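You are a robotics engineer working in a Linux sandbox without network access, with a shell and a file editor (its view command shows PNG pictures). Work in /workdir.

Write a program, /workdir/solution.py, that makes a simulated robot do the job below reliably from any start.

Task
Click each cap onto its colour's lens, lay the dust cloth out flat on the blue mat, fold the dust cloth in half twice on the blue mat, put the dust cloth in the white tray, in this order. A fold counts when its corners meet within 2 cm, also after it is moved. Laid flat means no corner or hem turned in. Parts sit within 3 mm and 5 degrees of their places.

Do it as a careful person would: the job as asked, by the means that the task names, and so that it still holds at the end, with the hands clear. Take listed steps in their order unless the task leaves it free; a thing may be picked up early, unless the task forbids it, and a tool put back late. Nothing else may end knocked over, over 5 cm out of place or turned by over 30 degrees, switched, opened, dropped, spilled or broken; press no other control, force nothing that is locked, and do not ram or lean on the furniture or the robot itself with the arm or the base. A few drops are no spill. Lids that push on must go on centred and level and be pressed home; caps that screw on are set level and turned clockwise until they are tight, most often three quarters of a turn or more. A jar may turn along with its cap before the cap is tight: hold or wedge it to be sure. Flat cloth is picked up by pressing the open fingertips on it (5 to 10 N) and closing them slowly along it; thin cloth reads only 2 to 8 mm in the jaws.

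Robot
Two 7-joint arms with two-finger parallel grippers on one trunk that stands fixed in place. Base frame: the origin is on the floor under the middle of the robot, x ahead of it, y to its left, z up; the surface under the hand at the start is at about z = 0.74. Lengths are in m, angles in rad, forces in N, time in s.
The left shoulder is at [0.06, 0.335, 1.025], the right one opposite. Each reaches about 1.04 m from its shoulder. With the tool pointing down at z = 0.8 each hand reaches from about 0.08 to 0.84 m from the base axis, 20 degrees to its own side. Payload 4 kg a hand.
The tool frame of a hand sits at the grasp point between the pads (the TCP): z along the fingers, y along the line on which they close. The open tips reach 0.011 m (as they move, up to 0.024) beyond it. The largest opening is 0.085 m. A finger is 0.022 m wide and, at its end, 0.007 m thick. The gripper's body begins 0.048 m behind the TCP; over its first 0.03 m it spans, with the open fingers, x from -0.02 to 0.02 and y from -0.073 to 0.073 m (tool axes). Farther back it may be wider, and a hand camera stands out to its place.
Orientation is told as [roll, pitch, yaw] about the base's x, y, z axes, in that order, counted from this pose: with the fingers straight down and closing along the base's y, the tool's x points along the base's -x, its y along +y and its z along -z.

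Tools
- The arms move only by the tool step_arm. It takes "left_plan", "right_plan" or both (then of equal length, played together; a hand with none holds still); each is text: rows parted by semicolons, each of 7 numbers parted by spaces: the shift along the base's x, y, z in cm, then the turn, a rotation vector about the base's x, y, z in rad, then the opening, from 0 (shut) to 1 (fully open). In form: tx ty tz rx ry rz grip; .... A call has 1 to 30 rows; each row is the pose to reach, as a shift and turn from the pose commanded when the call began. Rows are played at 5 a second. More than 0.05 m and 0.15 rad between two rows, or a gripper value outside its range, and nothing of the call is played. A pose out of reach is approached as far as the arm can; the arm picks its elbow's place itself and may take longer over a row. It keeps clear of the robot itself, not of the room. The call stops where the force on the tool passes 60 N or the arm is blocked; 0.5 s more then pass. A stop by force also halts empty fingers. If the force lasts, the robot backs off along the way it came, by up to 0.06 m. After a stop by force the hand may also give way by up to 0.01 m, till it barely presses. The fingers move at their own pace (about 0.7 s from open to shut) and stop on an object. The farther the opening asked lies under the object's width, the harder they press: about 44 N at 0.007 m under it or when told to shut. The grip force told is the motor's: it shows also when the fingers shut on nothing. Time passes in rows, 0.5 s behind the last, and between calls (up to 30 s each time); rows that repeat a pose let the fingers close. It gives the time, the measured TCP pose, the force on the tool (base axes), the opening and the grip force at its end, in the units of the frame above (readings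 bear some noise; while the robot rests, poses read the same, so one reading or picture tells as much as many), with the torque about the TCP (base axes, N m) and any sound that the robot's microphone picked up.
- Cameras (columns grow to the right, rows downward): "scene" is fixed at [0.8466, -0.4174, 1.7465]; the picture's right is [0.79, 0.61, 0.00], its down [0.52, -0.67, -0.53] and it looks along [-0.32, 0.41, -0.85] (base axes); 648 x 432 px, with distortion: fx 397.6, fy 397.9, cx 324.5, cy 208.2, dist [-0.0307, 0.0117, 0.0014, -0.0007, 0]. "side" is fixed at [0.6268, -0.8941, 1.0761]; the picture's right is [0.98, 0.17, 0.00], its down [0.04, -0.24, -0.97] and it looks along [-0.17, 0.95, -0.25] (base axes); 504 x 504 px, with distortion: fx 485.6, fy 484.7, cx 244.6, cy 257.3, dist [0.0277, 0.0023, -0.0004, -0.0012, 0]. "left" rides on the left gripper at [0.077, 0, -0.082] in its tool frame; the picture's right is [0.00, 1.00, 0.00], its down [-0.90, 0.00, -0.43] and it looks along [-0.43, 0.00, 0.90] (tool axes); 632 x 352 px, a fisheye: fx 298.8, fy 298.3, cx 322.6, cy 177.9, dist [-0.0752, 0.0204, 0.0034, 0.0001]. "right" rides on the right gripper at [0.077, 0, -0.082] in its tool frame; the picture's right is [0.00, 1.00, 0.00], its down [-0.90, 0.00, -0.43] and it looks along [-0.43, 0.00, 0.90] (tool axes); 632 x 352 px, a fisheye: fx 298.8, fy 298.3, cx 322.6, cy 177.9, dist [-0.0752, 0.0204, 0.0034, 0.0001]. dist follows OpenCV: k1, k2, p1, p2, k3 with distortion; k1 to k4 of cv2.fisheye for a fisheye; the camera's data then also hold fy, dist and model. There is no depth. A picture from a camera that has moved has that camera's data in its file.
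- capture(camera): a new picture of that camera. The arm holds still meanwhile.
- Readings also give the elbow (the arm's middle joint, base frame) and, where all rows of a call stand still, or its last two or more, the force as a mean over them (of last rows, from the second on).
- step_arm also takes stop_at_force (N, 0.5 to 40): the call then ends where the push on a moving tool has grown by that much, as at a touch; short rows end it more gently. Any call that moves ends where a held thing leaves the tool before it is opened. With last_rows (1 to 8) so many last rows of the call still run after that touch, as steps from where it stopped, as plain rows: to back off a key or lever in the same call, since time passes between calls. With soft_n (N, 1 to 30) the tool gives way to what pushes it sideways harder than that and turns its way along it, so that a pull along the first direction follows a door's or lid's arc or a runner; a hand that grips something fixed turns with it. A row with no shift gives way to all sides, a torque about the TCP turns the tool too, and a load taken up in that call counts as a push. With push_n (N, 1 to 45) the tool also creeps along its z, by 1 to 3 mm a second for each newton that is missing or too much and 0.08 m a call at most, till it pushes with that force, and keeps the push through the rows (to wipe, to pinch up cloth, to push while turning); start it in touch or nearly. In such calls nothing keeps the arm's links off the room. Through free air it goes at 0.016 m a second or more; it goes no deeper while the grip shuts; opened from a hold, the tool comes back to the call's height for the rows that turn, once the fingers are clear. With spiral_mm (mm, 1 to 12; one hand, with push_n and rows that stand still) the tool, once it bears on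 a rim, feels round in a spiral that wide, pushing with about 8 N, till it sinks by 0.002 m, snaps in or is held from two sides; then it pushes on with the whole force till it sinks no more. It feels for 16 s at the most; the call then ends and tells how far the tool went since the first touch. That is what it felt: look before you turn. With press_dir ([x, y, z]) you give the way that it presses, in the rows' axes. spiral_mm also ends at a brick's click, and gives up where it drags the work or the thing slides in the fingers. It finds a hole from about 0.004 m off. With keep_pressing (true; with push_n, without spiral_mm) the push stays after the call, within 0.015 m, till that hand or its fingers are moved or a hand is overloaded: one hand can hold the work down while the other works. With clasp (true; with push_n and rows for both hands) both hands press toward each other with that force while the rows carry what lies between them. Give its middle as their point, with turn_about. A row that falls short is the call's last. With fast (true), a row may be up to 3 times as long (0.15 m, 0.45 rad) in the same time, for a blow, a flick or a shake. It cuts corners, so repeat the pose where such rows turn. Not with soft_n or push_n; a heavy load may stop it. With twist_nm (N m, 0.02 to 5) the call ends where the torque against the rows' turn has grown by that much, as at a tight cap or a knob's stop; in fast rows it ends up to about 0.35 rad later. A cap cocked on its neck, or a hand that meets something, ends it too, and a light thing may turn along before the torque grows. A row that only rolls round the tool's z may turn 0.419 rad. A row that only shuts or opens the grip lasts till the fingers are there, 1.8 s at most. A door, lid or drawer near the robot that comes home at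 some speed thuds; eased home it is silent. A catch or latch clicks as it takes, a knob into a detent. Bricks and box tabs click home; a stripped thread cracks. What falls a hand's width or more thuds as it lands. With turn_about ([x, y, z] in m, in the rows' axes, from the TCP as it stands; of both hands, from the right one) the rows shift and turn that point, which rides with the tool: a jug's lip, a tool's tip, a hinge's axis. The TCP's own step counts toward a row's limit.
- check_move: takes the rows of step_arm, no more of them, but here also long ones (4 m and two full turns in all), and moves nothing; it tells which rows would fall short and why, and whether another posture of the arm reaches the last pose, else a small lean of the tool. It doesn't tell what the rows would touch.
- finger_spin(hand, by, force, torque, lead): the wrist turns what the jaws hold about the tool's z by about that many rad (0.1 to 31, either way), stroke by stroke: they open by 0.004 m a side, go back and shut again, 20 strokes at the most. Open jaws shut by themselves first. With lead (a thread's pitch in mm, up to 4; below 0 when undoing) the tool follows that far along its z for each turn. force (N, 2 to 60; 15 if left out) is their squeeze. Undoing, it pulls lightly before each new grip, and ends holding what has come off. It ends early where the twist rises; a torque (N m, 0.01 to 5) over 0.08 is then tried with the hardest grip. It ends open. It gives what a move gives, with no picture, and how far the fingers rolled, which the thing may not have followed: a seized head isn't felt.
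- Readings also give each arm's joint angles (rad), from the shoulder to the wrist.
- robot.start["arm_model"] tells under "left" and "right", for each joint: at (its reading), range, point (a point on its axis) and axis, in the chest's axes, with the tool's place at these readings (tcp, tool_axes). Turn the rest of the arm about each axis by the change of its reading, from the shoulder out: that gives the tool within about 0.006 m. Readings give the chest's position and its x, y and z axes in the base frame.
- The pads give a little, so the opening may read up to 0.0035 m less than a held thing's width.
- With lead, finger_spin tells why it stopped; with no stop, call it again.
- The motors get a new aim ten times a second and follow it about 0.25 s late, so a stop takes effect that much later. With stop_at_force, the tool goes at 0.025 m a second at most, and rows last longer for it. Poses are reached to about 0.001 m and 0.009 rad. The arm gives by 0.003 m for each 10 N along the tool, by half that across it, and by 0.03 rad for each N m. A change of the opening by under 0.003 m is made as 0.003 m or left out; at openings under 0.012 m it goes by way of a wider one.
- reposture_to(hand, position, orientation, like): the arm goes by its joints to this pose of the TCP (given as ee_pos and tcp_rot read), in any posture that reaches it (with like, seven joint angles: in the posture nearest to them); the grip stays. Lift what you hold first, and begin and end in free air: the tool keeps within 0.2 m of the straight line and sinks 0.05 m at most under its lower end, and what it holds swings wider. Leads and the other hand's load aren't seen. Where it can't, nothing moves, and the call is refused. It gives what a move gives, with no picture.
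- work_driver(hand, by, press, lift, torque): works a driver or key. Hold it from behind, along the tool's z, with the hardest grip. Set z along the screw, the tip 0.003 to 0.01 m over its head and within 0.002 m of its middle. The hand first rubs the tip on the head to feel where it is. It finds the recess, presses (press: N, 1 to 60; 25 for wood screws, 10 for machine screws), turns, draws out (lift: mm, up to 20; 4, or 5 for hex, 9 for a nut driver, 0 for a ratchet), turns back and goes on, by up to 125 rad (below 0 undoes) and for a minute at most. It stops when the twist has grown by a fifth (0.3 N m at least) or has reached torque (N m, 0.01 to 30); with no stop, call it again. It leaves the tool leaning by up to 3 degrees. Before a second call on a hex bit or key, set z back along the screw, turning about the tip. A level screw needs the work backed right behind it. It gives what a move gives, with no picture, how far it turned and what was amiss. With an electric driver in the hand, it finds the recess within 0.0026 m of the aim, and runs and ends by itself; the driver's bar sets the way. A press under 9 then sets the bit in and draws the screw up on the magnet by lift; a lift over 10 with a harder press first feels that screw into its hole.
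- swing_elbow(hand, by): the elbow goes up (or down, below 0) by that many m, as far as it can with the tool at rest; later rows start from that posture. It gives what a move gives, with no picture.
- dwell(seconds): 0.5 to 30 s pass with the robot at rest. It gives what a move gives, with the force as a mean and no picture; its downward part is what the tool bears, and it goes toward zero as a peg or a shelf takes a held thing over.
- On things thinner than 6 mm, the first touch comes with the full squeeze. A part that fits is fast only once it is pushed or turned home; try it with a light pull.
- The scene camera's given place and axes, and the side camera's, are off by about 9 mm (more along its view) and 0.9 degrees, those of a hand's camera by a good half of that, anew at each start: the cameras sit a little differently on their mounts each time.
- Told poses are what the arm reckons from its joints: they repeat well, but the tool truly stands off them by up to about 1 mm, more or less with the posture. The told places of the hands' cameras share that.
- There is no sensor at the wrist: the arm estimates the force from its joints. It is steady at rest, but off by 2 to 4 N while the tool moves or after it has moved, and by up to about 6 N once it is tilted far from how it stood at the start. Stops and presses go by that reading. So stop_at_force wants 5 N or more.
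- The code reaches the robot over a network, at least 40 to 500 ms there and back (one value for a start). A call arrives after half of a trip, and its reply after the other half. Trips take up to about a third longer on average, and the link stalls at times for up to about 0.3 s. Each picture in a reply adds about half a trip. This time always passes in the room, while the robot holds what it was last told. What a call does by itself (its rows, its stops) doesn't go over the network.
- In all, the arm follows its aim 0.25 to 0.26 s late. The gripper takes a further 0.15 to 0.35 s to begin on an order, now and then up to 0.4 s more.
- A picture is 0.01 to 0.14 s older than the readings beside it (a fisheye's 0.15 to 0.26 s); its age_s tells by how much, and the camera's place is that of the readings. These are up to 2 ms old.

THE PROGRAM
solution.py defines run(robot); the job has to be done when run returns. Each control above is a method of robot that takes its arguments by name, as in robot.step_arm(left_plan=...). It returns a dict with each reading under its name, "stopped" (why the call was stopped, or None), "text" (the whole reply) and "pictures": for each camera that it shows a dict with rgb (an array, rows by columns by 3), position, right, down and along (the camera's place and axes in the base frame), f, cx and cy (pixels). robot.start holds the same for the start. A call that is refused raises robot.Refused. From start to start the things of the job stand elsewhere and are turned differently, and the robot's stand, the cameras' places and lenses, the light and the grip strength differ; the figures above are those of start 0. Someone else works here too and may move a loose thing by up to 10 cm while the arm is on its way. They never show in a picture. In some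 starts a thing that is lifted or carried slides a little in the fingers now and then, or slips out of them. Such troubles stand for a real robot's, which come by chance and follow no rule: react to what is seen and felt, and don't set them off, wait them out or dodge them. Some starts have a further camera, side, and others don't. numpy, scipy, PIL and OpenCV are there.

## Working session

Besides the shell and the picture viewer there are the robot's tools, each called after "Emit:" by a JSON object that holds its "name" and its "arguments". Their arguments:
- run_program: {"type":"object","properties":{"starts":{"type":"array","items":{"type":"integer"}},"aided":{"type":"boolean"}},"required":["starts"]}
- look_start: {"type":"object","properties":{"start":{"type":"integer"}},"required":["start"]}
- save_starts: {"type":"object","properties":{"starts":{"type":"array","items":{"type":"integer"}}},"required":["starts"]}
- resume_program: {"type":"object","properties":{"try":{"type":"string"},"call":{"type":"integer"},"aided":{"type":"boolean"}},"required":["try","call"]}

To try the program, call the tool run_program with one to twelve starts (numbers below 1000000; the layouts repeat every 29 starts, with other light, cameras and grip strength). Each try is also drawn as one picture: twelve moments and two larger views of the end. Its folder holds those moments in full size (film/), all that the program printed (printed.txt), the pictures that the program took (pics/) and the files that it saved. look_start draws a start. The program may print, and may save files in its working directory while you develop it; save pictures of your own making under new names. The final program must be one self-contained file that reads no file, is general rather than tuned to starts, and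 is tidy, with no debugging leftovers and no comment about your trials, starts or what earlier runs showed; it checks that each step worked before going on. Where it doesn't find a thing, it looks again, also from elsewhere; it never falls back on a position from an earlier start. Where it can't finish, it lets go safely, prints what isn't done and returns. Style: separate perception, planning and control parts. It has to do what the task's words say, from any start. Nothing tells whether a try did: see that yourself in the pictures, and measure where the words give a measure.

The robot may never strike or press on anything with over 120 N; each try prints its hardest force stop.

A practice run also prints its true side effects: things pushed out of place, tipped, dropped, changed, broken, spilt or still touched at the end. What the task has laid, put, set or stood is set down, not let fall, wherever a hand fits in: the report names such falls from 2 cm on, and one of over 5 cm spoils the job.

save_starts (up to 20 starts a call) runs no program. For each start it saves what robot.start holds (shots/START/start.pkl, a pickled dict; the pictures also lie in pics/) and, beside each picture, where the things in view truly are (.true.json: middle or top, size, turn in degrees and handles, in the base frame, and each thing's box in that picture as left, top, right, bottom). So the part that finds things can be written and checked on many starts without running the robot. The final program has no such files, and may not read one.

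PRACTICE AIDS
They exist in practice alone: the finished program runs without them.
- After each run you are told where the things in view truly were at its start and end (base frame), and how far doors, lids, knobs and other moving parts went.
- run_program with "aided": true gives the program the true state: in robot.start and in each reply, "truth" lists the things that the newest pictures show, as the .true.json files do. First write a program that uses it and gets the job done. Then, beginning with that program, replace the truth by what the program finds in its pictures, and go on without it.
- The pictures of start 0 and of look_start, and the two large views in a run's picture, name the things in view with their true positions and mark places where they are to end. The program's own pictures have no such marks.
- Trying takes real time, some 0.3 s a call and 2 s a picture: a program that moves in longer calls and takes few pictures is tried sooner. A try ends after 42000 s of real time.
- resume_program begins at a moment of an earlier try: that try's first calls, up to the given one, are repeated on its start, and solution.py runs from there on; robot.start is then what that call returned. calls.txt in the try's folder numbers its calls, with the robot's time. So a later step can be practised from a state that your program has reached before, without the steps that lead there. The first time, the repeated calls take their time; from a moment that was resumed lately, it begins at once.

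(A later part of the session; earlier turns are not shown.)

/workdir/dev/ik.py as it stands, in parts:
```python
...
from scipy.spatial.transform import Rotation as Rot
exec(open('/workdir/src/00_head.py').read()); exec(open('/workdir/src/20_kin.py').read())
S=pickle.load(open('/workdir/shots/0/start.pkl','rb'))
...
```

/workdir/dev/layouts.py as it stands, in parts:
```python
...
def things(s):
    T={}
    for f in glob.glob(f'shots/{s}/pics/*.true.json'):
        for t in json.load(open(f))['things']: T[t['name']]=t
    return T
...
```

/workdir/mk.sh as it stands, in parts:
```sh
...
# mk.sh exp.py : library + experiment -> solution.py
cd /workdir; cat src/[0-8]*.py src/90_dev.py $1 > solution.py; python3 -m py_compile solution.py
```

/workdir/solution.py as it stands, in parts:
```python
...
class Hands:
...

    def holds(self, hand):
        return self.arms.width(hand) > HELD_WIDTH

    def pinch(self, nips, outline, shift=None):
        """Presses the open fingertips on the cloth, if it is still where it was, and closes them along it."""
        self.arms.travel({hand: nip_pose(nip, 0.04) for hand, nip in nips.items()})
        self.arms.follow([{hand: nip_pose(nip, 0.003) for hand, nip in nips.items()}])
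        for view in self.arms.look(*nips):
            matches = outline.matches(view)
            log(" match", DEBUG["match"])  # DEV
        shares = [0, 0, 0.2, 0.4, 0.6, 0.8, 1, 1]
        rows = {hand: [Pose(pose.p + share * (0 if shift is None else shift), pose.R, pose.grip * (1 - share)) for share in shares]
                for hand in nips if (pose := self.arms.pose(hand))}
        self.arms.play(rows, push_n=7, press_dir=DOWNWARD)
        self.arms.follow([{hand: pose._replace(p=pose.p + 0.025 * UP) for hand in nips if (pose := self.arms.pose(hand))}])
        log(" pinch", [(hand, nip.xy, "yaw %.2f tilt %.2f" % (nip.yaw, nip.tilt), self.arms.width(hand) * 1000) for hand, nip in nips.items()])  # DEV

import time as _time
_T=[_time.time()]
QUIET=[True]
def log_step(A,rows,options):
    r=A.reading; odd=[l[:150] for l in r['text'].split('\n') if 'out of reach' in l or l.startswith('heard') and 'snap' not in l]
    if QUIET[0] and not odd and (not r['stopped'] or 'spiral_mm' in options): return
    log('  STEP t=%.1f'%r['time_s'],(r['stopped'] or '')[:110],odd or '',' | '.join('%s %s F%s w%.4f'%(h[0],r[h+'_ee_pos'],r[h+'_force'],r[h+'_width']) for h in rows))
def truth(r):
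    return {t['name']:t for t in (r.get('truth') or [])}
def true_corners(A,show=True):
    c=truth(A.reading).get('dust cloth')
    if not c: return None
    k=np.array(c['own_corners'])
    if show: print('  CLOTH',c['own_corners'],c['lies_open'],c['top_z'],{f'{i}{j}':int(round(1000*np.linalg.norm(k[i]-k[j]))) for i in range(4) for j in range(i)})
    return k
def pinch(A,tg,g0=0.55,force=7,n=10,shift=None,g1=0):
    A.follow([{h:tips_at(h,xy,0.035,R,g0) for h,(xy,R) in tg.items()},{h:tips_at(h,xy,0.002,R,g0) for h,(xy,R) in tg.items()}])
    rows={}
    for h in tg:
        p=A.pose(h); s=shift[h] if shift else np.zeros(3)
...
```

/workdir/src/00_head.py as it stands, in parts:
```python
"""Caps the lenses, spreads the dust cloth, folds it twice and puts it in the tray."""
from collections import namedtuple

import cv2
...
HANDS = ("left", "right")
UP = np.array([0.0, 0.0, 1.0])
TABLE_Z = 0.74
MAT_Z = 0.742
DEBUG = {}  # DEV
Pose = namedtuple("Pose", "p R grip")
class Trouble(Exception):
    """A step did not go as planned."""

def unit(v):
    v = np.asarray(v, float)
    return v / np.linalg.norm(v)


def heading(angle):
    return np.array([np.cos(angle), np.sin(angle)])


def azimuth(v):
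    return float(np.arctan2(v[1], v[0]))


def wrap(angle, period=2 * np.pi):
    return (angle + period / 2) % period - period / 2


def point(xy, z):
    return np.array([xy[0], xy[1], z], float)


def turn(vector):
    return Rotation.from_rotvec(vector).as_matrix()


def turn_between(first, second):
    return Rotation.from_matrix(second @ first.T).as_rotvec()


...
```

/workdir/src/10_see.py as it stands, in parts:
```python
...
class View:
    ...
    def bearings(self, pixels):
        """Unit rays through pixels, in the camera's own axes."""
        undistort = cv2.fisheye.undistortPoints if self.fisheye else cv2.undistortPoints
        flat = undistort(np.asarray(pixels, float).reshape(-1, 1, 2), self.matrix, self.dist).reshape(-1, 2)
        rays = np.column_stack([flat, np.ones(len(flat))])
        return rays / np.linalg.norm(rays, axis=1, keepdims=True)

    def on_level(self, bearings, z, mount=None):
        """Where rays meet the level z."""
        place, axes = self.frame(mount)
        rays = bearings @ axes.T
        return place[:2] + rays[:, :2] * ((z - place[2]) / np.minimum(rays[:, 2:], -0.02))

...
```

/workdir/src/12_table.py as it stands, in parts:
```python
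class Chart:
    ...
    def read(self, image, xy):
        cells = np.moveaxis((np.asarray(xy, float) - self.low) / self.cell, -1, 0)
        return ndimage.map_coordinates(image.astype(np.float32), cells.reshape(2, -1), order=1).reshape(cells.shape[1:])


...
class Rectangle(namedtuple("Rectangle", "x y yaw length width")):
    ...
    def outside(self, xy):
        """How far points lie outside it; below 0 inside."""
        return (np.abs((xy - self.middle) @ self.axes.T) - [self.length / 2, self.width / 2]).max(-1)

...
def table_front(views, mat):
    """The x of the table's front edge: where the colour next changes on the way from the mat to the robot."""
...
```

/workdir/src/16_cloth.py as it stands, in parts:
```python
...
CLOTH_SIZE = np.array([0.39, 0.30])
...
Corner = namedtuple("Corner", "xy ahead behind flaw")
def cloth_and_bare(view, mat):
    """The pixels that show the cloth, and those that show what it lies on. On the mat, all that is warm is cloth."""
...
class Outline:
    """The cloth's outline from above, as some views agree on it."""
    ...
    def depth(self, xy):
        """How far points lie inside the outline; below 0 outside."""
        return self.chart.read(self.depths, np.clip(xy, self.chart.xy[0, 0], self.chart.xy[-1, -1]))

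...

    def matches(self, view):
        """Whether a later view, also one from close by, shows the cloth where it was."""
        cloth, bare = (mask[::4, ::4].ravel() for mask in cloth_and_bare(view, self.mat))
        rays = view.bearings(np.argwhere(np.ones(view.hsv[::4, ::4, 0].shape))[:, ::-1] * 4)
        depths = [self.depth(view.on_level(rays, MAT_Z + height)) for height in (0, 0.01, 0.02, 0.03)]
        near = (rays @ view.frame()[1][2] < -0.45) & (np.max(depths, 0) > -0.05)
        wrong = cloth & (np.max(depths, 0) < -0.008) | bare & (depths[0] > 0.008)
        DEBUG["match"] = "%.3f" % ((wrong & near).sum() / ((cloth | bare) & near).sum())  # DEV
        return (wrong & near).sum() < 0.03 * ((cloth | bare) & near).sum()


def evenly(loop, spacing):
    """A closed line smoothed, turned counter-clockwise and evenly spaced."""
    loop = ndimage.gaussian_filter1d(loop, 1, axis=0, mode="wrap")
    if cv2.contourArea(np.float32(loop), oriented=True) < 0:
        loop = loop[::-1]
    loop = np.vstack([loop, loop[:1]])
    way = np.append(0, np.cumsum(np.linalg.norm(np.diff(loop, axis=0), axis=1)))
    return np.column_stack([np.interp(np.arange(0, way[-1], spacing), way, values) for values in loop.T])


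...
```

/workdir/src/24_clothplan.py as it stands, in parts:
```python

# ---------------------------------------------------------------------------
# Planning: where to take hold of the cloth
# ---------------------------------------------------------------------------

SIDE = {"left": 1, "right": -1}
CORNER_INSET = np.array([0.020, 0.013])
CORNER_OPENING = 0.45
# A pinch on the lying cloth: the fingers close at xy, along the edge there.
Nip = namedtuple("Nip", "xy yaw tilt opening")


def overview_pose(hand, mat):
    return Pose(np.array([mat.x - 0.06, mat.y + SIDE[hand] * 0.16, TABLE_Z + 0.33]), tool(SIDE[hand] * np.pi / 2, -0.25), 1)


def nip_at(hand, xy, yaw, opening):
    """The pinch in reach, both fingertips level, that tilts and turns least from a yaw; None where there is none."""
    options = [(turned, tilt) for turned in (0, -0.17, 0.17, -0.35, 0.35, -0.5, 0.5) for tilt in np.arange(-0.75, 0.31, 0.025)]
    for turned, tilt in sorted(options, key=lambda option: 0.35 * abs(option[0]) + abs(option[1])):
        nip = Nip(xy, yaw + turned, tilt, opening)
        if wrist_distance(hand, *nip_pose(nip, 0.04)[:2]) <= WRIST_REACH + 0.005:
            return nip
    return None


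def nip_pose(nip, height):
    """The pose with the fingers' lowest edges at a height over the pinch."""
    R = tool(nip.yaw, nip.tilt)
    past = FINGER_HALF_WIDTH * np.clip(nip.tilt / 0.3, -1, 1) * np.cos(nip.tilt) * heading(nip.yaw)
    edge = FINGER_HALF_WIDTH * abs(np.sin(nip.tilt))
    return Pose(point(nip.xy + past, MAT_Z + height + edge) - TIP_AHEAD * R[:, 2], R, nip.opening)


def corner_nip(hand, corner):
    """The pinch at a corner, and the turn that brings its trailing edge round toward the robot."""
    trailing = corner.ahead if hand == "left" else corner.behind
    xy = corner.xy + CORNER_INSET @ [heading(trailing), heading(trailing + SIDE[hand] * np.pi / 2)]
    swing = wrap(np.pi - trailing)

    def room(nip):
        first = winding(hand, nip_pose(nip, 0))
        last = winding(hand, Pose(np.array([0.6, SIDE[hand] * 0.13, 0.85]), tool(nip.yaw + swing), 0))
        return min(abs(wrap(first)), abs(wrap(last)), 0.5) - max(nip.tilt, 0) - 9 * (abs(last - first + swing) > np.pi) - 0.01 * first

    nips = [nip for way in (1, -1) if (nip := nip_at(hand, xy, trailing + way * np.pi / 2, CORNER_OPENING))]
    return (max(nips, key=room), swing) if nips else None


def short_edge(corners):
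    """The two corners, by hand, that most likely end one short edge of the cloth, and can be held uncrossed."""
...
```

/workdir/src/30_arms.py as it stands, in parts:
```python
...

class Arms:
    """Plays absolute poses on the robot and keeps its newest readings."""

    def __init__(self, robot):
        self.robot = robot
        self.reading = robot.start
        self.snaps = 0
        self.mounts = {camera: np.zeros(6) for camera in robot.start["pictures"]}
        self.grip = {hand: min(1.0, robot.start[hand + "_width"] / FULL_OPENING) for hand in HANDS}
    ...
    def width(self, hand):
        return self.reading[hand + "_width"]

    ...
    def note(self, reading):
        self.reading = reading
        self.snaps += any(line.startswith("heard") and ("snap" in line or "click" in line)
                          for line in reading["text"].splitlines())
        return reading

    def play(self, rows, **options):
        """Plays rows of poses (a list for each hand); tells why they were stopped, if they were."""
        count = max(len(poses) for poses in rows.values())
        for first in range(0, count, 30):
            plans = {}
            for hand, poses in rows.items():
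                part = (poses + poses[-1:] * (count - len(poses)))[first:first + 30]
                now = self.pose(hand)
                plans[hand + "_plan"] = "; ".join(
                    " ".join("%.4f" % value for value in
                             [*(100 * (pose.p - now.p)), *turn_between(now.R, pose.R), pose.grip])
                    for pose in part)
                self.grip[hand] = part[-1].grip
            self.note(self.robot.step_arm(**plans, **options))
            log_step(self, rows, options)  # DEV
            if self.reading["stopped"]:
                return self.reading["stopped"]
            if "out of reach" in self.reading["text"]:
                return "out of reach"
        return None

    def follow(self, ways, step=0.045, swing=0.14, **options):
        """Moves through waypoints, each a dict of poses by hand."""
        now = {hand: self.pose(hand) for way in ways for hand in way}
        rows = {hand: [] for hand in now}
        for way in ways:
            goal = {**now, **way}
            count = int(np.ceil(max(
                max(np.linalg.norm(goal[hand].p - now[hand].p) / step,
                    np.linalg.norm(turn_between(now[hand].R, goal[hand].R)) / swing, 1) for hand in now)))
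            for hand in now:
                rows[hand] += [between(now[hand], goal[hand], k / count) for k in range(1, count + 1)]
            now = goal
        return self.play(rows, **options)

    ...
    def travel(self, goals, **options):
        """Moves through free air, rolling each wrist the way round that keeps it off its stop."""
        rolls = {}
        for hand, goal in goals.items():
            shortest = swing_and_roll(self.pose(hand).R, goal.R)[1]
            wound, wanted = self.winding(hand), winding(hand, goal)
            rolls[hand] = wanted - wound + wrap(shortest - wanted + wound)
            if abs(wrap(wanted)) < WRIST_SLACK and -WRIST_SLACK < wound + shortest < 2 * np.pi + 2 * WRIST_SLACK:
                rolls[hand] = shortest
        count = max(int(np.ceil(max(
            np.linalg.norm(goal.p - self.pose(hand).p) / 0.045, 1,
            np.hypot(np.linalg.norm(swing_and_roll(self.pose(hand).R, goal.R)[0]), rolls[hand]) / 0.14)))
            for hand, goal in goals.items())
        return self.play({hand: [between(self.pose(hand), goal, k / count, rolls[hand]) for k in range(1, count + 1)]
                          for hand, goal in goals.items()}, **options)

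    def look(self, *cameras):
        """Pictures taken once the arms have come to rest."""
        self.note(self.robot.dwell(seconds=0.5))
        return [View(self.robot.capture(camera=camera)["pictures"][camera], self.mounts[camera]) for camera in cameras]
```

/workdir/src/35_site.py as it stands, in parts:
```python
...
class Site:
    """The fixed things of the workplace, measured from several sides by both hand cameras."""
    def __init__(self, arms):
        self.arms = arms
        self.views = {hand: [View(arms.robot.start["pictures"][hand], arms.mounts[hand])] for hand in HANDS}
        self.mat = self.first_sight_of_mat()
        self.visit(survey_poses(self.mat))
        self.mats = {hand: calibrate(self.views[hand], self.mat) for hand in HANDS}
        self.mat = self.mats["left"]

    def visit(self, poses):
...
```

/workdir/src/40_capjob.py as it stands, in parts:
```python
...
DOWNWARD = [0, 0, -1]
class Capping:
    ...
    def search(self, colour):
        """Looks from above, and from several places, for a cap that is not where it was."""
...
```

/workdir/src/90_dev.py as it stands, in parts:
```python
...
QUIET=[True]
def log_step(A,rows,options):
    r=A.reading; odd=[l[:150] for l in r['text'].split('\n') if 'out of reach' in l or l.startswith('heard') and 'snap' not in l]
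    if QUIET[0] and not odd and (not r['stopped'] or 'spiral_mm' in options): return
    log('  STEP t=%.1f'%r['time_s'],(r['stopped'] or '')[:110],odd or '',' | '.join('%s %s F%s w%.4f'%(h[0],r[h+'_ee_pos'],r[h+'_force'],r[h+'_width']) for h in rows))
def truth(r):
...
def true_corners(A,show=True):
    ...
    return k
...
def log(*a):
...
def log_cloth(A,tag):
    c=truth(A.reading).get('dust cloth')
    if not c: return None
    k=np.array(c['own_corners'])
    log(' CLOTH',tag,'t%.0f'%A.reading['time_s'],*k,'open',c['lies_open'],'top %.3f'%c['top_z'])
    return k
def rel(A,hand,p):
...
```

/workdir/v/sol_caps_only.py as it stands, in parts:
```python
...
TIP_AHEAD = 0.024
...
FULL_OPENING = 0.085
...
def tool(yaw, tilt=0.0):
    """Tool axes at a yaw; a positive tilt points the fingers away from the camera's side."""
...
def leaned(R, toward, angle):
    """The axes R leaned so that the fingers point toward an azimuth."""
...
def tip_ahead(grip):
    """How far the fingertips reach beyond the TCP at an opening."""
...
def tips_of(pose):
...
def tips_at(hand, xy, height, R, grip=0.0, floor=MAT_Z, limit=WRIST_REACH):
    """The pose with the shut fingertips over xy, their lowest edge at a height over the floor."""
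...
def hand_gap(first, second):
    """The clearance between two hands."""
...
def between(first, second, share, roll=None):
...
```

View /workdir/v/m1.png

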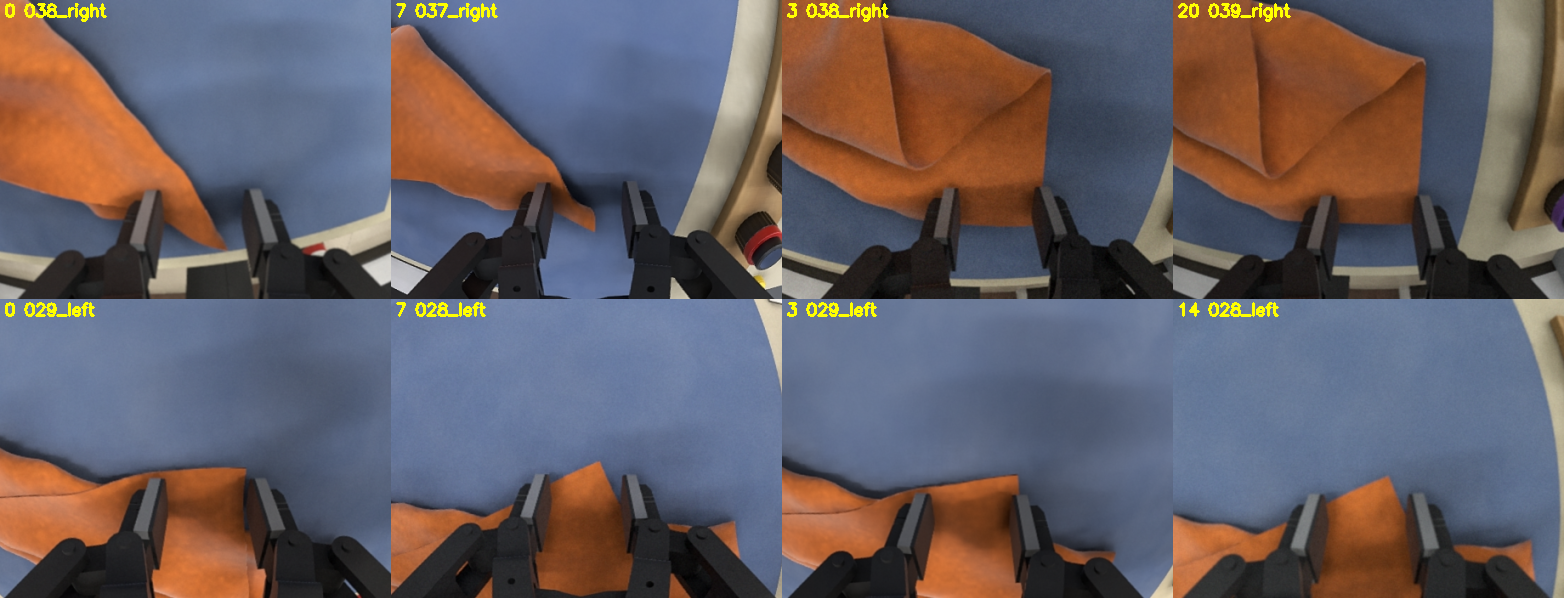

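```bash
cd /workdir; python3 - <<'E'
s=open('src/00_head.py').read()
s=s.replace('from collections import namedtuple\n','import re\nfrom collections import namedtuple\n')
s=s.replace('''def unit(v):''','''class Slipped(Trouble):
    """What a hand held has left it."""


def unit(v):''')
open('src/00_head.py','w').write(s)

s=open('src/30_arms.py').read()
a=s.index('    def play('); b=s.index('    def follow(')
s=s[:a]+'''    def holds(self, hand):
        return self.grip[hand] == 0 and self.width(hand) > EMPTY_WIDTH

    def send(self, rows, options):
        plans = {}
        for hand, poses in rows.items():
            now = self.pose(hand)
            plans[hand + "_plan"] = "; ".join(
                " ".join("%.4f" % value for value in [*(100 * (pose.p - now.p)), *turn_between(now.R, pose.R), pose.grip])
                for pose in poses)
        self.note(self.robot.step_arm(**plans, **options))
        log_step(self, rows, options)  # DEV
        return self.reading["stopped"] or ""

    def play(self, rows, **options):
        """Plays rows of poses, a list for each hand, to their end or to a touch that the options wait for."""
        count = max(len(poses) for poses in rows.values())
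        rows = {hand: poses + poses[-1:] * (count - len(poses)) for hand, poses in rows.items()}
        holding = [hand for hand in HANDS if self.holds(hand)]
        first = 0
        while first < count:
            part = {hand: poses[first:first + 30] for hand, poses in rows.items()}
            stopped = self.send(part, options)
            last_row = re.search(r"in row (\\d+)", stopped)
            played = int(last_row[1]) if last_row else min(30, count - first)
            first += played
            self.grip.update({hand: poses[played - 1].grip for hand, poses in part.items()})
            if any(self.grip[hand] == 0 and not self.holds(hand) for hand in holding):
                raise Slipped("it has left the fingers")
            missed = max(np.linalg.norm(self.pose(hand).p - poses[played - 1].p) for hand, poses in part.items())
            if "blocked" in stopped or "its limit" in stopped or "out of reach" in self.reading["text"] and missed > 0.008:
                raise Trouble("an arm could not go on")
            if stopped and "left the tool" not in stopped:
                return

'''+s[b:]
s=s.replace('''class Arms:''','''EMPTY_WIDTH = 0.001


class Arms:''')
s=s.replace("        return self.play(rows, **options)","        self.play(rows, **options)")
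s=s.replace("""        return self.play({hand: [between(self.pose(hand), goal, k / count, rolls[hand]) for k in range(1, count + 1)]
                          for hand, goal in goals.items()}, **options)""","""        self.play({hand: [between(self.pose(hand), goal, k / count, rolls[hand]) for k in range(1, count + 1)]
                   for hand, goal in goals.items()}, **options)""")
open('src/30_arms.py','w').write(s)

s=open('src/16_cloth.py').read()
a=s.index('    def matches'); b=s.index('def evenly')
s=s[:a]+'''    def own_corners(self, sheet):
        """For each corner of a rectangle the outline's square corner at that place, or None."""
        corners = [corner for corner in self.corners() if corner.flaw < 0.55]
        return [next((corner.xy for corner in corners if np.linalg.norm(corner.xy - xy) < 0.015), None) for xy in sheet.corners]

    def matches(self, view, xy, radius):
        """Whether a later view, also one from close by, shows the cloth round a place as it was."""
        cloth, bare = (mask[::4, ::4].ravel() for mask in cloth_and_bare(view, self.mat))
        rays = view.bearings(np.argwhere(np.ones(view.hsv[::4, ::4, 0].shape))[:, ::-1] * 4)
        depths = [self.depth(view.on_level(rays, MAT_Z + height)) for height in (0, 0.01, 0.02, 0.03)]
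        near = np.linalg.norm(view.on_level(rays, MAT_Z) - xy, axis=1) < radius
        wrong = cloth & (np.max(depths, 0) < -0.007) | bare & (depths[0] > 0.007)
        DEBUG["match"] = "%.3f" % ((wrong & near).sum() / ((cloth | bare) & near).sum())  # DEV
        return (wrong & near).sum() < 0.03 * ((cloth | bare) & near).sum()


'''+s[b:]
open('src/16_cloth.py','w').write(s)

s=open('src/24_clothplan.py').read()
s=s.replace("CORNER_INSET = np.array([0.020, 0.013])","CORNER_INSET = np.array([0.026, 0.014])\nCORNER_SKEW = 0.35")
s=s.replace("for turned in (0, -0.17, 0.17, -0.35, 0.35, -0.5, 0.5)","for turned in (0, -0.2, 0.2)")
s=s.replace("0.35 * abs(option[0])","abs(option[0])")
s=s.replace("nip_at(hand, xy, trailing + way * np.pi / 2, CORNER_OPENING))]","nip_at(hand, xy, closing + way * np.pi / 2, CORNER_OPENING))]")
s=s.replace("    swing = wrap(np.pi - trailing)\n","    closing, swing = trailing - SIDE[hand] * CORNER_SKEW, wrap(np.pi - trailing)\n")
s=s.replace('''def nip_at(''','''def aside_pose(hand, mat):
    return Pose(np.array([mat.x - 0.17, SIDE[hand] * 0.36, TABLE_Z + 0.28]), tool(SIDE[hand] * np.pi / 2), 1)


def looking_pose(xy, yaw, height):
    """The pose whose camera looks down on a place, clear of the fingers."""
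    return Pose(point(xy + 0.054 * heading(yaw), TABLE_Z + height), tool(yaw, -0.25), 1)


def nip_at(''',1)
s+='''

# ---------------------------------------------------------------------------
# Planning: ways for the held cloth
# ---------------------------------------------------------------------------

class SpreadPlan:
    """Hangs the cloth by two corners in front of the table and draws it over the edge on to the mat."""

    def __init__(self, corners, mat):
        self.nips, self.swings = ({hand: corner_nip(hand, corners[hand])[k] for hand in HANDS} for k in (0, 1))
        self.origin = np.array([mat.x - mat.length / 2, np.clip(0, mat.y - 0.06, mat.y + 0.06)])
        self.across = azimuth(corners["left"].xy - corners["right"].xy)

    def making_room(self, hand):
        """Where the hand that has its corner waits, leaning away from the other corner."""
        nip = self.nips[hand]
        toward = self.across + (np.pi if hand == "left" else 0)
        return tips_at(hand, nip.xy, 0.03, leaned(tool(nip.yaw), toward, 0.45))

    def both(self, ahead, height, lean, grip=0.0, share=1.0, half_span=CLOTH_SIZE[1] / 2 - CORNER_INSET[1] - 0.003):
        across = heading(np.pi / 2 + (1 - share) * wrap(self.across - np.pi / 2))
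        return {hand: tips_at(hand, self.origin + [ahead, 0] + SIDE[hand] * half_span * across, height,
                              leaned(tool(self.nips[hand].yaw + share * self.swings[hand]), 0, lean), grip)
                for hand in HANDS}

    def hang(self):
        return [self.both(0.13, 0.18, 0, share=0.6, half_span=0.12), self.both(0.03, 0.36, -0.25), self.both(-0.045, 0.36, -0.3)]

    def lay(self):
        return [self.both(-0.045, 0.30, -0.3), self.both(0.025, 0.28, -0.15), self.both(0.265, 0.06, 0.25),
                self.both(0.325, 0.025, 0.3), self.both(0.36, 0.006, 0.3)]

    def release(self):
        """Opens, and strokes the corners out with the rear fingers."""
        return [self.both(0.373, 0.006, 0.3, 0.3), self.both(0.415, 0.004, 0.3, 0.3), self.both(0.425, 0.05, 0.3, 0.3)]


EDGE_INSET = 0.02
EDGE_OPENING = 0.55
FOLD_YAW = np.radians(20)
OVERHANG = 0.033


class FirstFoldPlan:
    """Lifts the cloth by the middles of its long edges, so that it hangs in halves, and lays it down aslant.

    The two left corners end up just over the table's edge, where a finger can get under both.
    """

    def __init__(self, corners, mat, table_edge):
        near_right, far_right, far_left, near_left = corners
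        self.nips = {}
        for hand, near, far in (("left", near_left, far_left), ("right", near_right, far_right)):
            yaw = azimuth(far - near) + SIDE[hand] * np.pi / 2
            self.nips[hand] = nip_at(hand, (near + far) / 2 - EDGE_INSET * heading(yaw), yaw, EDGE_OPENING)
        self.half_span = np.linalg.norm(self.nips["left"].xy - self.nips["right"].xy) / 2 - 0.001
        size = CLOTH_SIZE / [2, 1]
        overhanging = np.array([table_edge - OVERHANG, min(0.15, mat.y + 0.17)])
        self.goal = Rectangle(*(overhanging + size * [0.5, -0.5] @ Rectangle(0, 0, FOLD_YAW, 0, 0).axes), FOLD_YAW, *size)

    def both(self, ahead, height, lean, grip=0.0):
        crease = self.goal.length / 2 - 0.0195 + ahead
        return {hand: tips_at(hand, self.goal.middle + np.array([crease, SIDE[hand] * self.half_span]) @ self.goal.axes, height,
                              leaned(tool(FOLD_YAW + SIDE[hand] * np.pi / 2), FOLD_YAW, -lean), grip) for hand in HANDS}

    def hang(self):
        return [self.both(0, 0.2, 0.1), self.both(-0.27, 0.2, 0.25), self.both(-0.26, 0.14, 0.25)]

    def lay(self):
        return [self.both(-0.056, 0.04, 0.3), self.both(0, 0.01, 0.45)]

    def release(self):
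        return [{"right": self.both(*stop, 0.45, 0.3)["right"]} for stop in ((0, 0.012), (0.025, 0.05))]


SCOOP_INSET = 0.016
SCOOP_LEAN = 1.35
SCOOP_OPENING = 0.6


class SecondFoldPlan:
    """The right hand takes the overhanging corners and turns them over; the left, still on the crease, goes along."""

    def __init__(self, half, table_edge):
        self.half = half
        self.along, self.across = half.axes
        side = half.corners[3] - SCOOP_INSET * self.across
        self.spot = side + self.along * (table_edge - 0.01 - side[0]) / self.along[0]
        self.overhang = (self.spot - side) @ self.along

    def axes(self, lean, roll=0.0):
        return turn(self.half.yaw * UP) @ leaned(tool(np.pi / 2 - roll), 0, lean)

    def lower_finger_at(self, back, z, R, grip=SCOOP_OPENING):
        upward = R[:, 1] * np.sign(R[2, 1])
        tip = point(self.spot - back * self.along, z)
        return {"right": Pose(tip + upward * grip * FULL_OPENING / 2 - tip_ahead(grip) * R[:, 2], R, grip)}

    def approach(self):
        level = self.axes(SCOOP_LEAN)
        return [{"right": Pose(point(self.spot - 0.03 * self.along, TABLE_Z + 0.14), self.axes(0.9, np.pi / 2), SCOOP_OPENING)},
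                self.lower_finger_at(0.03, TABLE_Z + 0.08, self.axes(1.1)), self.lower_finger_at(0.04, TABLE_Z + 0.02, level),
                self.lower_finger_at(0.035, TABLE_Z - 0.031, level), self.lower_finger_at(0, TABLE_Z - 0.031, level)]

    def scoop(self):
        level = self.axes(SCOOP_LEAN)
        return [self.lower_finger_at(0.002, TABLE_Z - 0.005, level),
                *(self.lower_finger_at(0.003, TABLE_Z + 0.008, level, grip) for grip in (0.4, 0.25, 0.1, 0, 0, 0))]

    def flip(self, crease):
        """The arcs of both hands, given where the left one holds the crease."""
        corner = self.spot - 0.003 * self.along
        radii = [(xy - self.half.middle) @ self.across - short for xy, short in ((corner, 0), (crease, 0.006))]
        ways = []
        for share in np.linspace(0, 1, 25):
            angle = np.pi * share
            over = (np.cos(angle) - 1) * self.across
            rise = abs(np.sin(angle)) ** (np.array([1.3, 1.3]) if share < 0.5 else np.array([1.6, 1.8]))
            R = self.axes(max(0.7, SCOOP_LEAN - share * (SCOOP_LEAN - 0.7) / 0.7), angle)
            right = Pose(point(corner + radii[0] * over, MAT_Z + 0.011 + 0.11 * rise[0]) - TIP_AHEAD * R[:, 2], R, 0)
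            R = leaned(tool(self.half.yaw + np.pi / 2 + 0.75 * angle), self.half.yaw, -0.45 * (1 - share))
            slack = 0.006 * min(1, 3 * share) * self.along
            ways.append({"right": right, "left": tips_at("left", crease + radii[1] * over - slack, 0.008 + 0.095 * rise[1], R)})
        return ways


CLAMP_INSET = 0.028
CLAMP_OPENING = 0.6


class StowPlan:
    """The left hand clamps the folded cloth at its last crease and draws it over the wall into the tray."""

    def __init__(self, folded):
        across = folded.axes[1]
        self.yaw = folded.yaw + np.pi
        self.lead = folded.width / 2 - CLAMP_INSET
        self.spot = folded.middle + self.lead * across
        self.shift = -CLAMP_OPENING * FULL_OPENING / 2 * across
        self.nip = nip_at("left", self.spot - self.shift, self.yaw, CLAMP_OPENING)
        self.across = across

    @staticmethod
    def at(tray, ahead, height, grip=0.0):
        return {"left": tips_at("left", tray.middle + ahead * tray.axes[1], height, tool(tray.yaw + np.pi), grip)}

    def carry(self, tray):
        return [{"left": tips_at("left", self.spot + 0.03 * self.across, 0.04, tool(self.yaw))},
                self.at(tray, -0.26, 0.05), self.at(tray, -0.16, 0.075), self.at(tray, 0, 0.07)]

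    def lower(self, tray):
        return [self.at(tray, self.lead - 0.015, 0.055), self.at(tray, self.lead + 0.012, 0.015)]

    def release(self, tray):
        return [self.at(tray, self.lead + 0.012, 0.015, 0.2), self.at(tray, self.lead + 0.015, 0.06, 0.2)]
'''
open('src/24_clothplan.py','w').write(s)
s=open('src/35_site.py').read()
s=s.replace('''        self.mat = self.mats["left"]
''','''        self.mat = Rectangle(*np.mean(list(self.mats.values()), 0))
        self.table_edge = table_front(self.views["right"], self.mats["right"]) or table_front(self.views["left"], self.mats["left"])
''')
open('src/35_site.py','w').write(s)
s=open('src/90_dev.py').read()
s=s.replace("""    if QUIET[0] and not odd""","""    for h in rows:
        j=r[h+'_joint angles']
        if j[1]<0.2 or abs(j[0])>1.8 or abs(j[6])>2.95: odd.append('%s joints %s'%(h,j))
    if QUIET[0] and not odd""")
s=s.replace("""    log(' CLOTH',tag,'t%.0f'%A.reading['time_s'],*k,'open',c['lies_open'],'top %.3f'%c['top_z'])""","""    if c['lies_open']<0.6 and np.linalg.norm(k[0]-k[3])<0.06: log(' CLOTH',tag,'t%.0f'%A.reading['time_s'],k[0],k[1],{f'{i}{j}':int(round(1000*np.linalg.norm(k[i]-k[j]))) for i in range(4) for j in range(i) if np.linalg.norm(k[i]-k[j])<0.1},'open %.2f'%c['lies_open'],'top %.3f'%c['top_z'])
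    else: log(' CLOTH',tag,'t%.0f'%A.reading['time_s'],*k,'open %.2f'%c['lies_open'],'top %.3f'%c['top_z'])""")
s+='''def rel_near(A,hand):
    k=true_corners(A,0)
    if k is None: return ''
    t=tips_of(A.pose(hand)); i=np.linalg.norm(k-t,axis=1).argmin(); return ('%s c%d w%.1f'%(hand[0],i,1000*A.width(hand)),rel(A,hand,k[i]))
'''
open('src/90_dev.py','w').write(s)
E
cat > src/50_clothjob.py <<'E'


# ---------------------------------------------------------------------------
# Control: the cloth
# ---------------------------------------------------------------------------

class ClothWork:
    """Both hands spread the cloth, fold it twice and put it in the tray."""

    def __init__(self, arms, site):
        self.arms, self.site, self.mat = arms, site, site.mat

    def overview(self):
        """Lifts both hands over the mat and gives the cloth's outline."""
        low = {hand: pose._replace(p=pose.p + 0.07 * UP) for hand in HANDS
               if (pose := self.arms.pose(hand)).p[2] < TABLE_Z + 0.12}
        if low:
            self.arms.follow([low])
        self.arms.travel({hand: overview_pose(hand, self.mat) for hand in HANDS})
        outline = Outline(self.arms.look(*HANDS), self.mat)
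        log_cloth(self.arms, "overview")  # DEV
        return outline

    def pinch(self, nips, outline, radius, shift=np.zeros(2)):
        """Presses the open fingertips on the cloth, if it still lies as it did, and closes them along it."""
        self.arms.travel({hand: nip_pose(nip, 0.05) for hand, nip in nips.items()})
        self.arms.follow([{hand: nip_pose(nip, 0.004) for hand, nip in nips.items()}])
        for view, nip in zip(self.arms.look(*nips), nips.values()):
            matches = outline.matches(view, nip.xy, radius)
            log(" match", DEBUG["match"], "yaw %.2f tilt %.2f" % (nip.yaw, nip.tilt))  # DEV
        poses = {hand: self.arms.pose(hand) for hand in nips}
        self.arms.play({hand: [Pose(pose.p + share * point(shift, 0), pose.R, pose.grip * (1 - share))
                               for share in (0, 0, 0.2, 0.4, 0.6, 0.8, 1, 1)] for hand, pose in poses.items()},
                       push_n=7, press_dir=DOWNWARD)
        log(" closed", [(rel_near(self.arms, hand), self.arms.pose(hand).p - poses[hand].p) for hand in nips])  # DEV
        self.arms.follow([{hand: pose._replace(p=pose.p + 0.025 * UP) for hand in nips if (pose := self.arms.pose(hand))}])
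        log(" lifted", [rel_near(self.arms, hand) for hand in nips])  # DEV
        if not all(self.arms.holds(hand) for hand in nips):
            raise Trouble("the fingers closed on nothing")

    def spread(self, outline):
        plan = SpreadPlan(short_edge(outline.corners()), self.mat)
        self.pinch({"right": plan.nips["right"]}, outline, 0.06)
        self.arms.follow([{"right": plan.making_room("right")}])
        self.pinch({"left": plan.nips["left"]}, outline, 0.05)
        log("gap %.3f" % hand_gap(self.arms.pose("left"), self.arms.pose("right")))  # DEV
        self.arms.follow(plan.hang(), step=0.04)
        self.arms.follow(plan.lay(), step=0.025)
        log_cloth(self.arms, "laid"); log([rel_near(self.arms, hand) for hand in HANDS])  # DEV
        self.arms.follow(plan.release(), step=0.012)

    def flat_corners(self, outline):
        sheet = outline.sheet(CLOTH_SIZE)
        corners = outline.own_corners(sheet)
        log("sheet", np.array(sheet), corners, "area %.3f" % (outline.area / np.prod(CLOTH_SIZE)), "flaws", " ".join("%.2f" % k.flaw for k in outline.corners()))  # DEV
        if any(corner is None for corner in corners):
            raise Trouble("not flat")
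        return corners

    def fold_once(self, outline, corners):
        plan = FirstFoldPlan(corners, self.mat, self.site.table_edge)
        self.pinch(plan.nips, outline, 0.2)
        self.arms.follow(plan.hang(), step=0.03)
        self.arms.follow(plan.lay(), step=0.025)
        self.arms.follow(plan.release(), step=0.03)
        now = self.arms.pose("right")
        self.arms.follow([{"right": now._replace(p=now.p + 0.08 * UP)}])
        self.arms.travel({"right": looking_pose(plan.goal.middle - 0.03 * plan.goal.axes[1], FOLD_YAW + np.pi, 0.26)})
        half = Outline(self.arms.look("right"), self.mat).sheet(CLOTH_SIZE / [2, 1], plan.goal, self.site.table_edge + 0.005)
        log_cloth(self.arms, "half"); log("half", np.array(half), "goal", np.array(plan.goal), half.corners[0], "edge", self.site.table_edge)  # DEV
        return half

    def fold_again(self, half):
        plan = SecondFoldPlan(half, self.site.table_edge)
        self.arms.follow(plan.approach())
        self.arms.follow(plan.scoop(), step=0.006)
        log(" scoop overhang", plan.overhang, rel_near(self.arms, "right")); log_cloth(self.arms, "scooped")  # DEV
        if not self.arms.holds("right"):
            raise Trouble("the fingers closed on nothing")
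        ways = plan.flip(tips_of(self.arms.pose("left"))[:2])
        self.arms.follow(ways)
        log_cloth(self.arms, "flipped")  # DEV
        last = {hand: pose._replace(grip=0.12) for hand, pose in ways[-1].items()}
        self.arms.follow([last])
        self.arms.follow([{hand: pose._replace(p=pose.p - 0.025 * pose.R[:, 2] + 0.01 * UP) for hand, pose in last.items()}], step=0.025)

    def find_tray(self):
        beside = self.mat.middle + [-0.03, self.mat.width / 2 + 0.14]
        self.arms.travel({"left": looking_pose(beside, np.pi / 2, 0.3), "right": aside_pose("right", self.mat)})
        tray, confirmed = find_tray(self.arms.look("left")[0], self.site.mats["left"])
        log("tray", tray and np.array(tray), confirmed, truth(self.arms.reading).get("white tray", {}).get("top"))  # DEV
        if confirmed < 0.7:
            raise Trouble("the tray is not in sight")
        return tray

    def stow(self, outline):
        folded = outline.sheet(CLOTH_SIZE / 2)
        log("folded", np.array(folded), "area %.3f" % (4 * outline.area / np.prod(CLOTH_SIZE)), "out", folded.outside(outline.border).max())  # DEV
        tray = self.find_tray()
        plan = StowPlan(folded)
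        self.pinch({"left": plan.nip}, outline, 0.15, plan.shift)
        self.arms.follow(plan.carry(tray), step=0.03)
        log_cloth(self.arms, "carried")  # DEV
        self.arms.follow(plan.lower(tray), step=0.03)
        self.arms.follow(plan.release(tray))
        self.arms.travel({"left": looking_pose(tray.middle, np.pi, 0.28)})
        stowed = Outline(self.arms.look("left"), self.mat)
        log_cloth(self.arms, "stowed"); log("in tray", tray.outside(stowed.border).max(), np.array(stowed.sheet(CLOTH_SIZE / 2)))  # DEV
E
cat > exp/a1.py <<'E'
def run(robot):
    A=Arms(robot); S=Site(A); W=ClothWork(A,S)
    try:
        W.spread(W.overview())
        O=W.overview()
        W.fold_again(W.fold_once(O,W.flat_corners(O)))
        W.stow(W.overview())
    except Trouble as t:
        log('TROUBLE',t); log_cloth(A,'end'); A.look(*HANDS)
E
./mk.sh exp/a1.py; cat > dev/t_sp.py <<'E'
from lib import *
for s in range(29):
    T=things(s); c=np.array(T['dust cloth']['own_corners'])[:,:2]; a=azimuth(c[1]-c[0]); mat=Rectangle(0.675,T['blue mat']['top'][1],0,0.46,0.5)
    pair={'right':Corner(c[0],a+np.radians(-24),a+np.radians(64),0),'left':Corner(c[1],a+np.radians(61),a+np.radians(158),0)}
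    P=SpreadPlan(pair,mat); w=P.making_room('right'); l=nip_pose(P.nips['left'],0); l2=nip_pose(P.nips['left'],0.05)
    H=P.hang(); g=[hand_gap(between(l2,H[0]['left'],k),between(w,H[0]['right'],k)) for k in (0.25,0.5,0.75,1)]
    if s%3==0 or hand_gap(l,w)<0.025: print(s,'L %.0f %.2f R %.0f'%(np.degrees(P.nips['left'].yaw),P.nips['left'].tilt,np.degrees(P.nips['right'].yaw)),'gap %.3f %.3f'%(hand_gap(l,w),hand_gap(l2,w)),np.round(g,3),'end %.3f'%hand_gap(*P.release()[-1].values()))
E
python3 dev/t_sp.py
```

```text
0 L 145 0.00 R 189 gap 0.053 0.046 [0.046 0.047 0.056 0.073] end 0.106
3 L 157 0.00 R 200 gap 0.053 0.046 [0.049 0.051 0.058 0.073] end 0.106
6 L 152 -0.32 R 195 gap 0.038 0.036 [0.039 0.05  0.058 0.073] end 0.106
9 L 156 -0.15 R 199 gap 0.042 0.039 [0.043 0.05  0.058 0.073] end 0.106
12 L 161 -0.45 R 204 gap 0.039 0.033 [0.038 0.051 0.06  0.073] end 0.106
15 L 163 -0.25 R 206 gap 0.041 0.039 [0.044 0.052 0.059 0.073] end 0.106
18 L 140 0.00 R 183 gap 0.054 0.047 [0.045 0.045 0.054 0.073] end 0.106
21 L 149 -0.22 R 192 gap 0.038 0.036 [0.038 0.048 0.056 0.073] end 0.106
24 L 144 -0.10 R 187 gap 0.046 0.041 [0.042 0.046 0.055 0.073] end 0.106
27 L 156 0.00 R 199 gap 0.050 0.043 [0.046 0.049 0.057 0.073] end 0.106
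```

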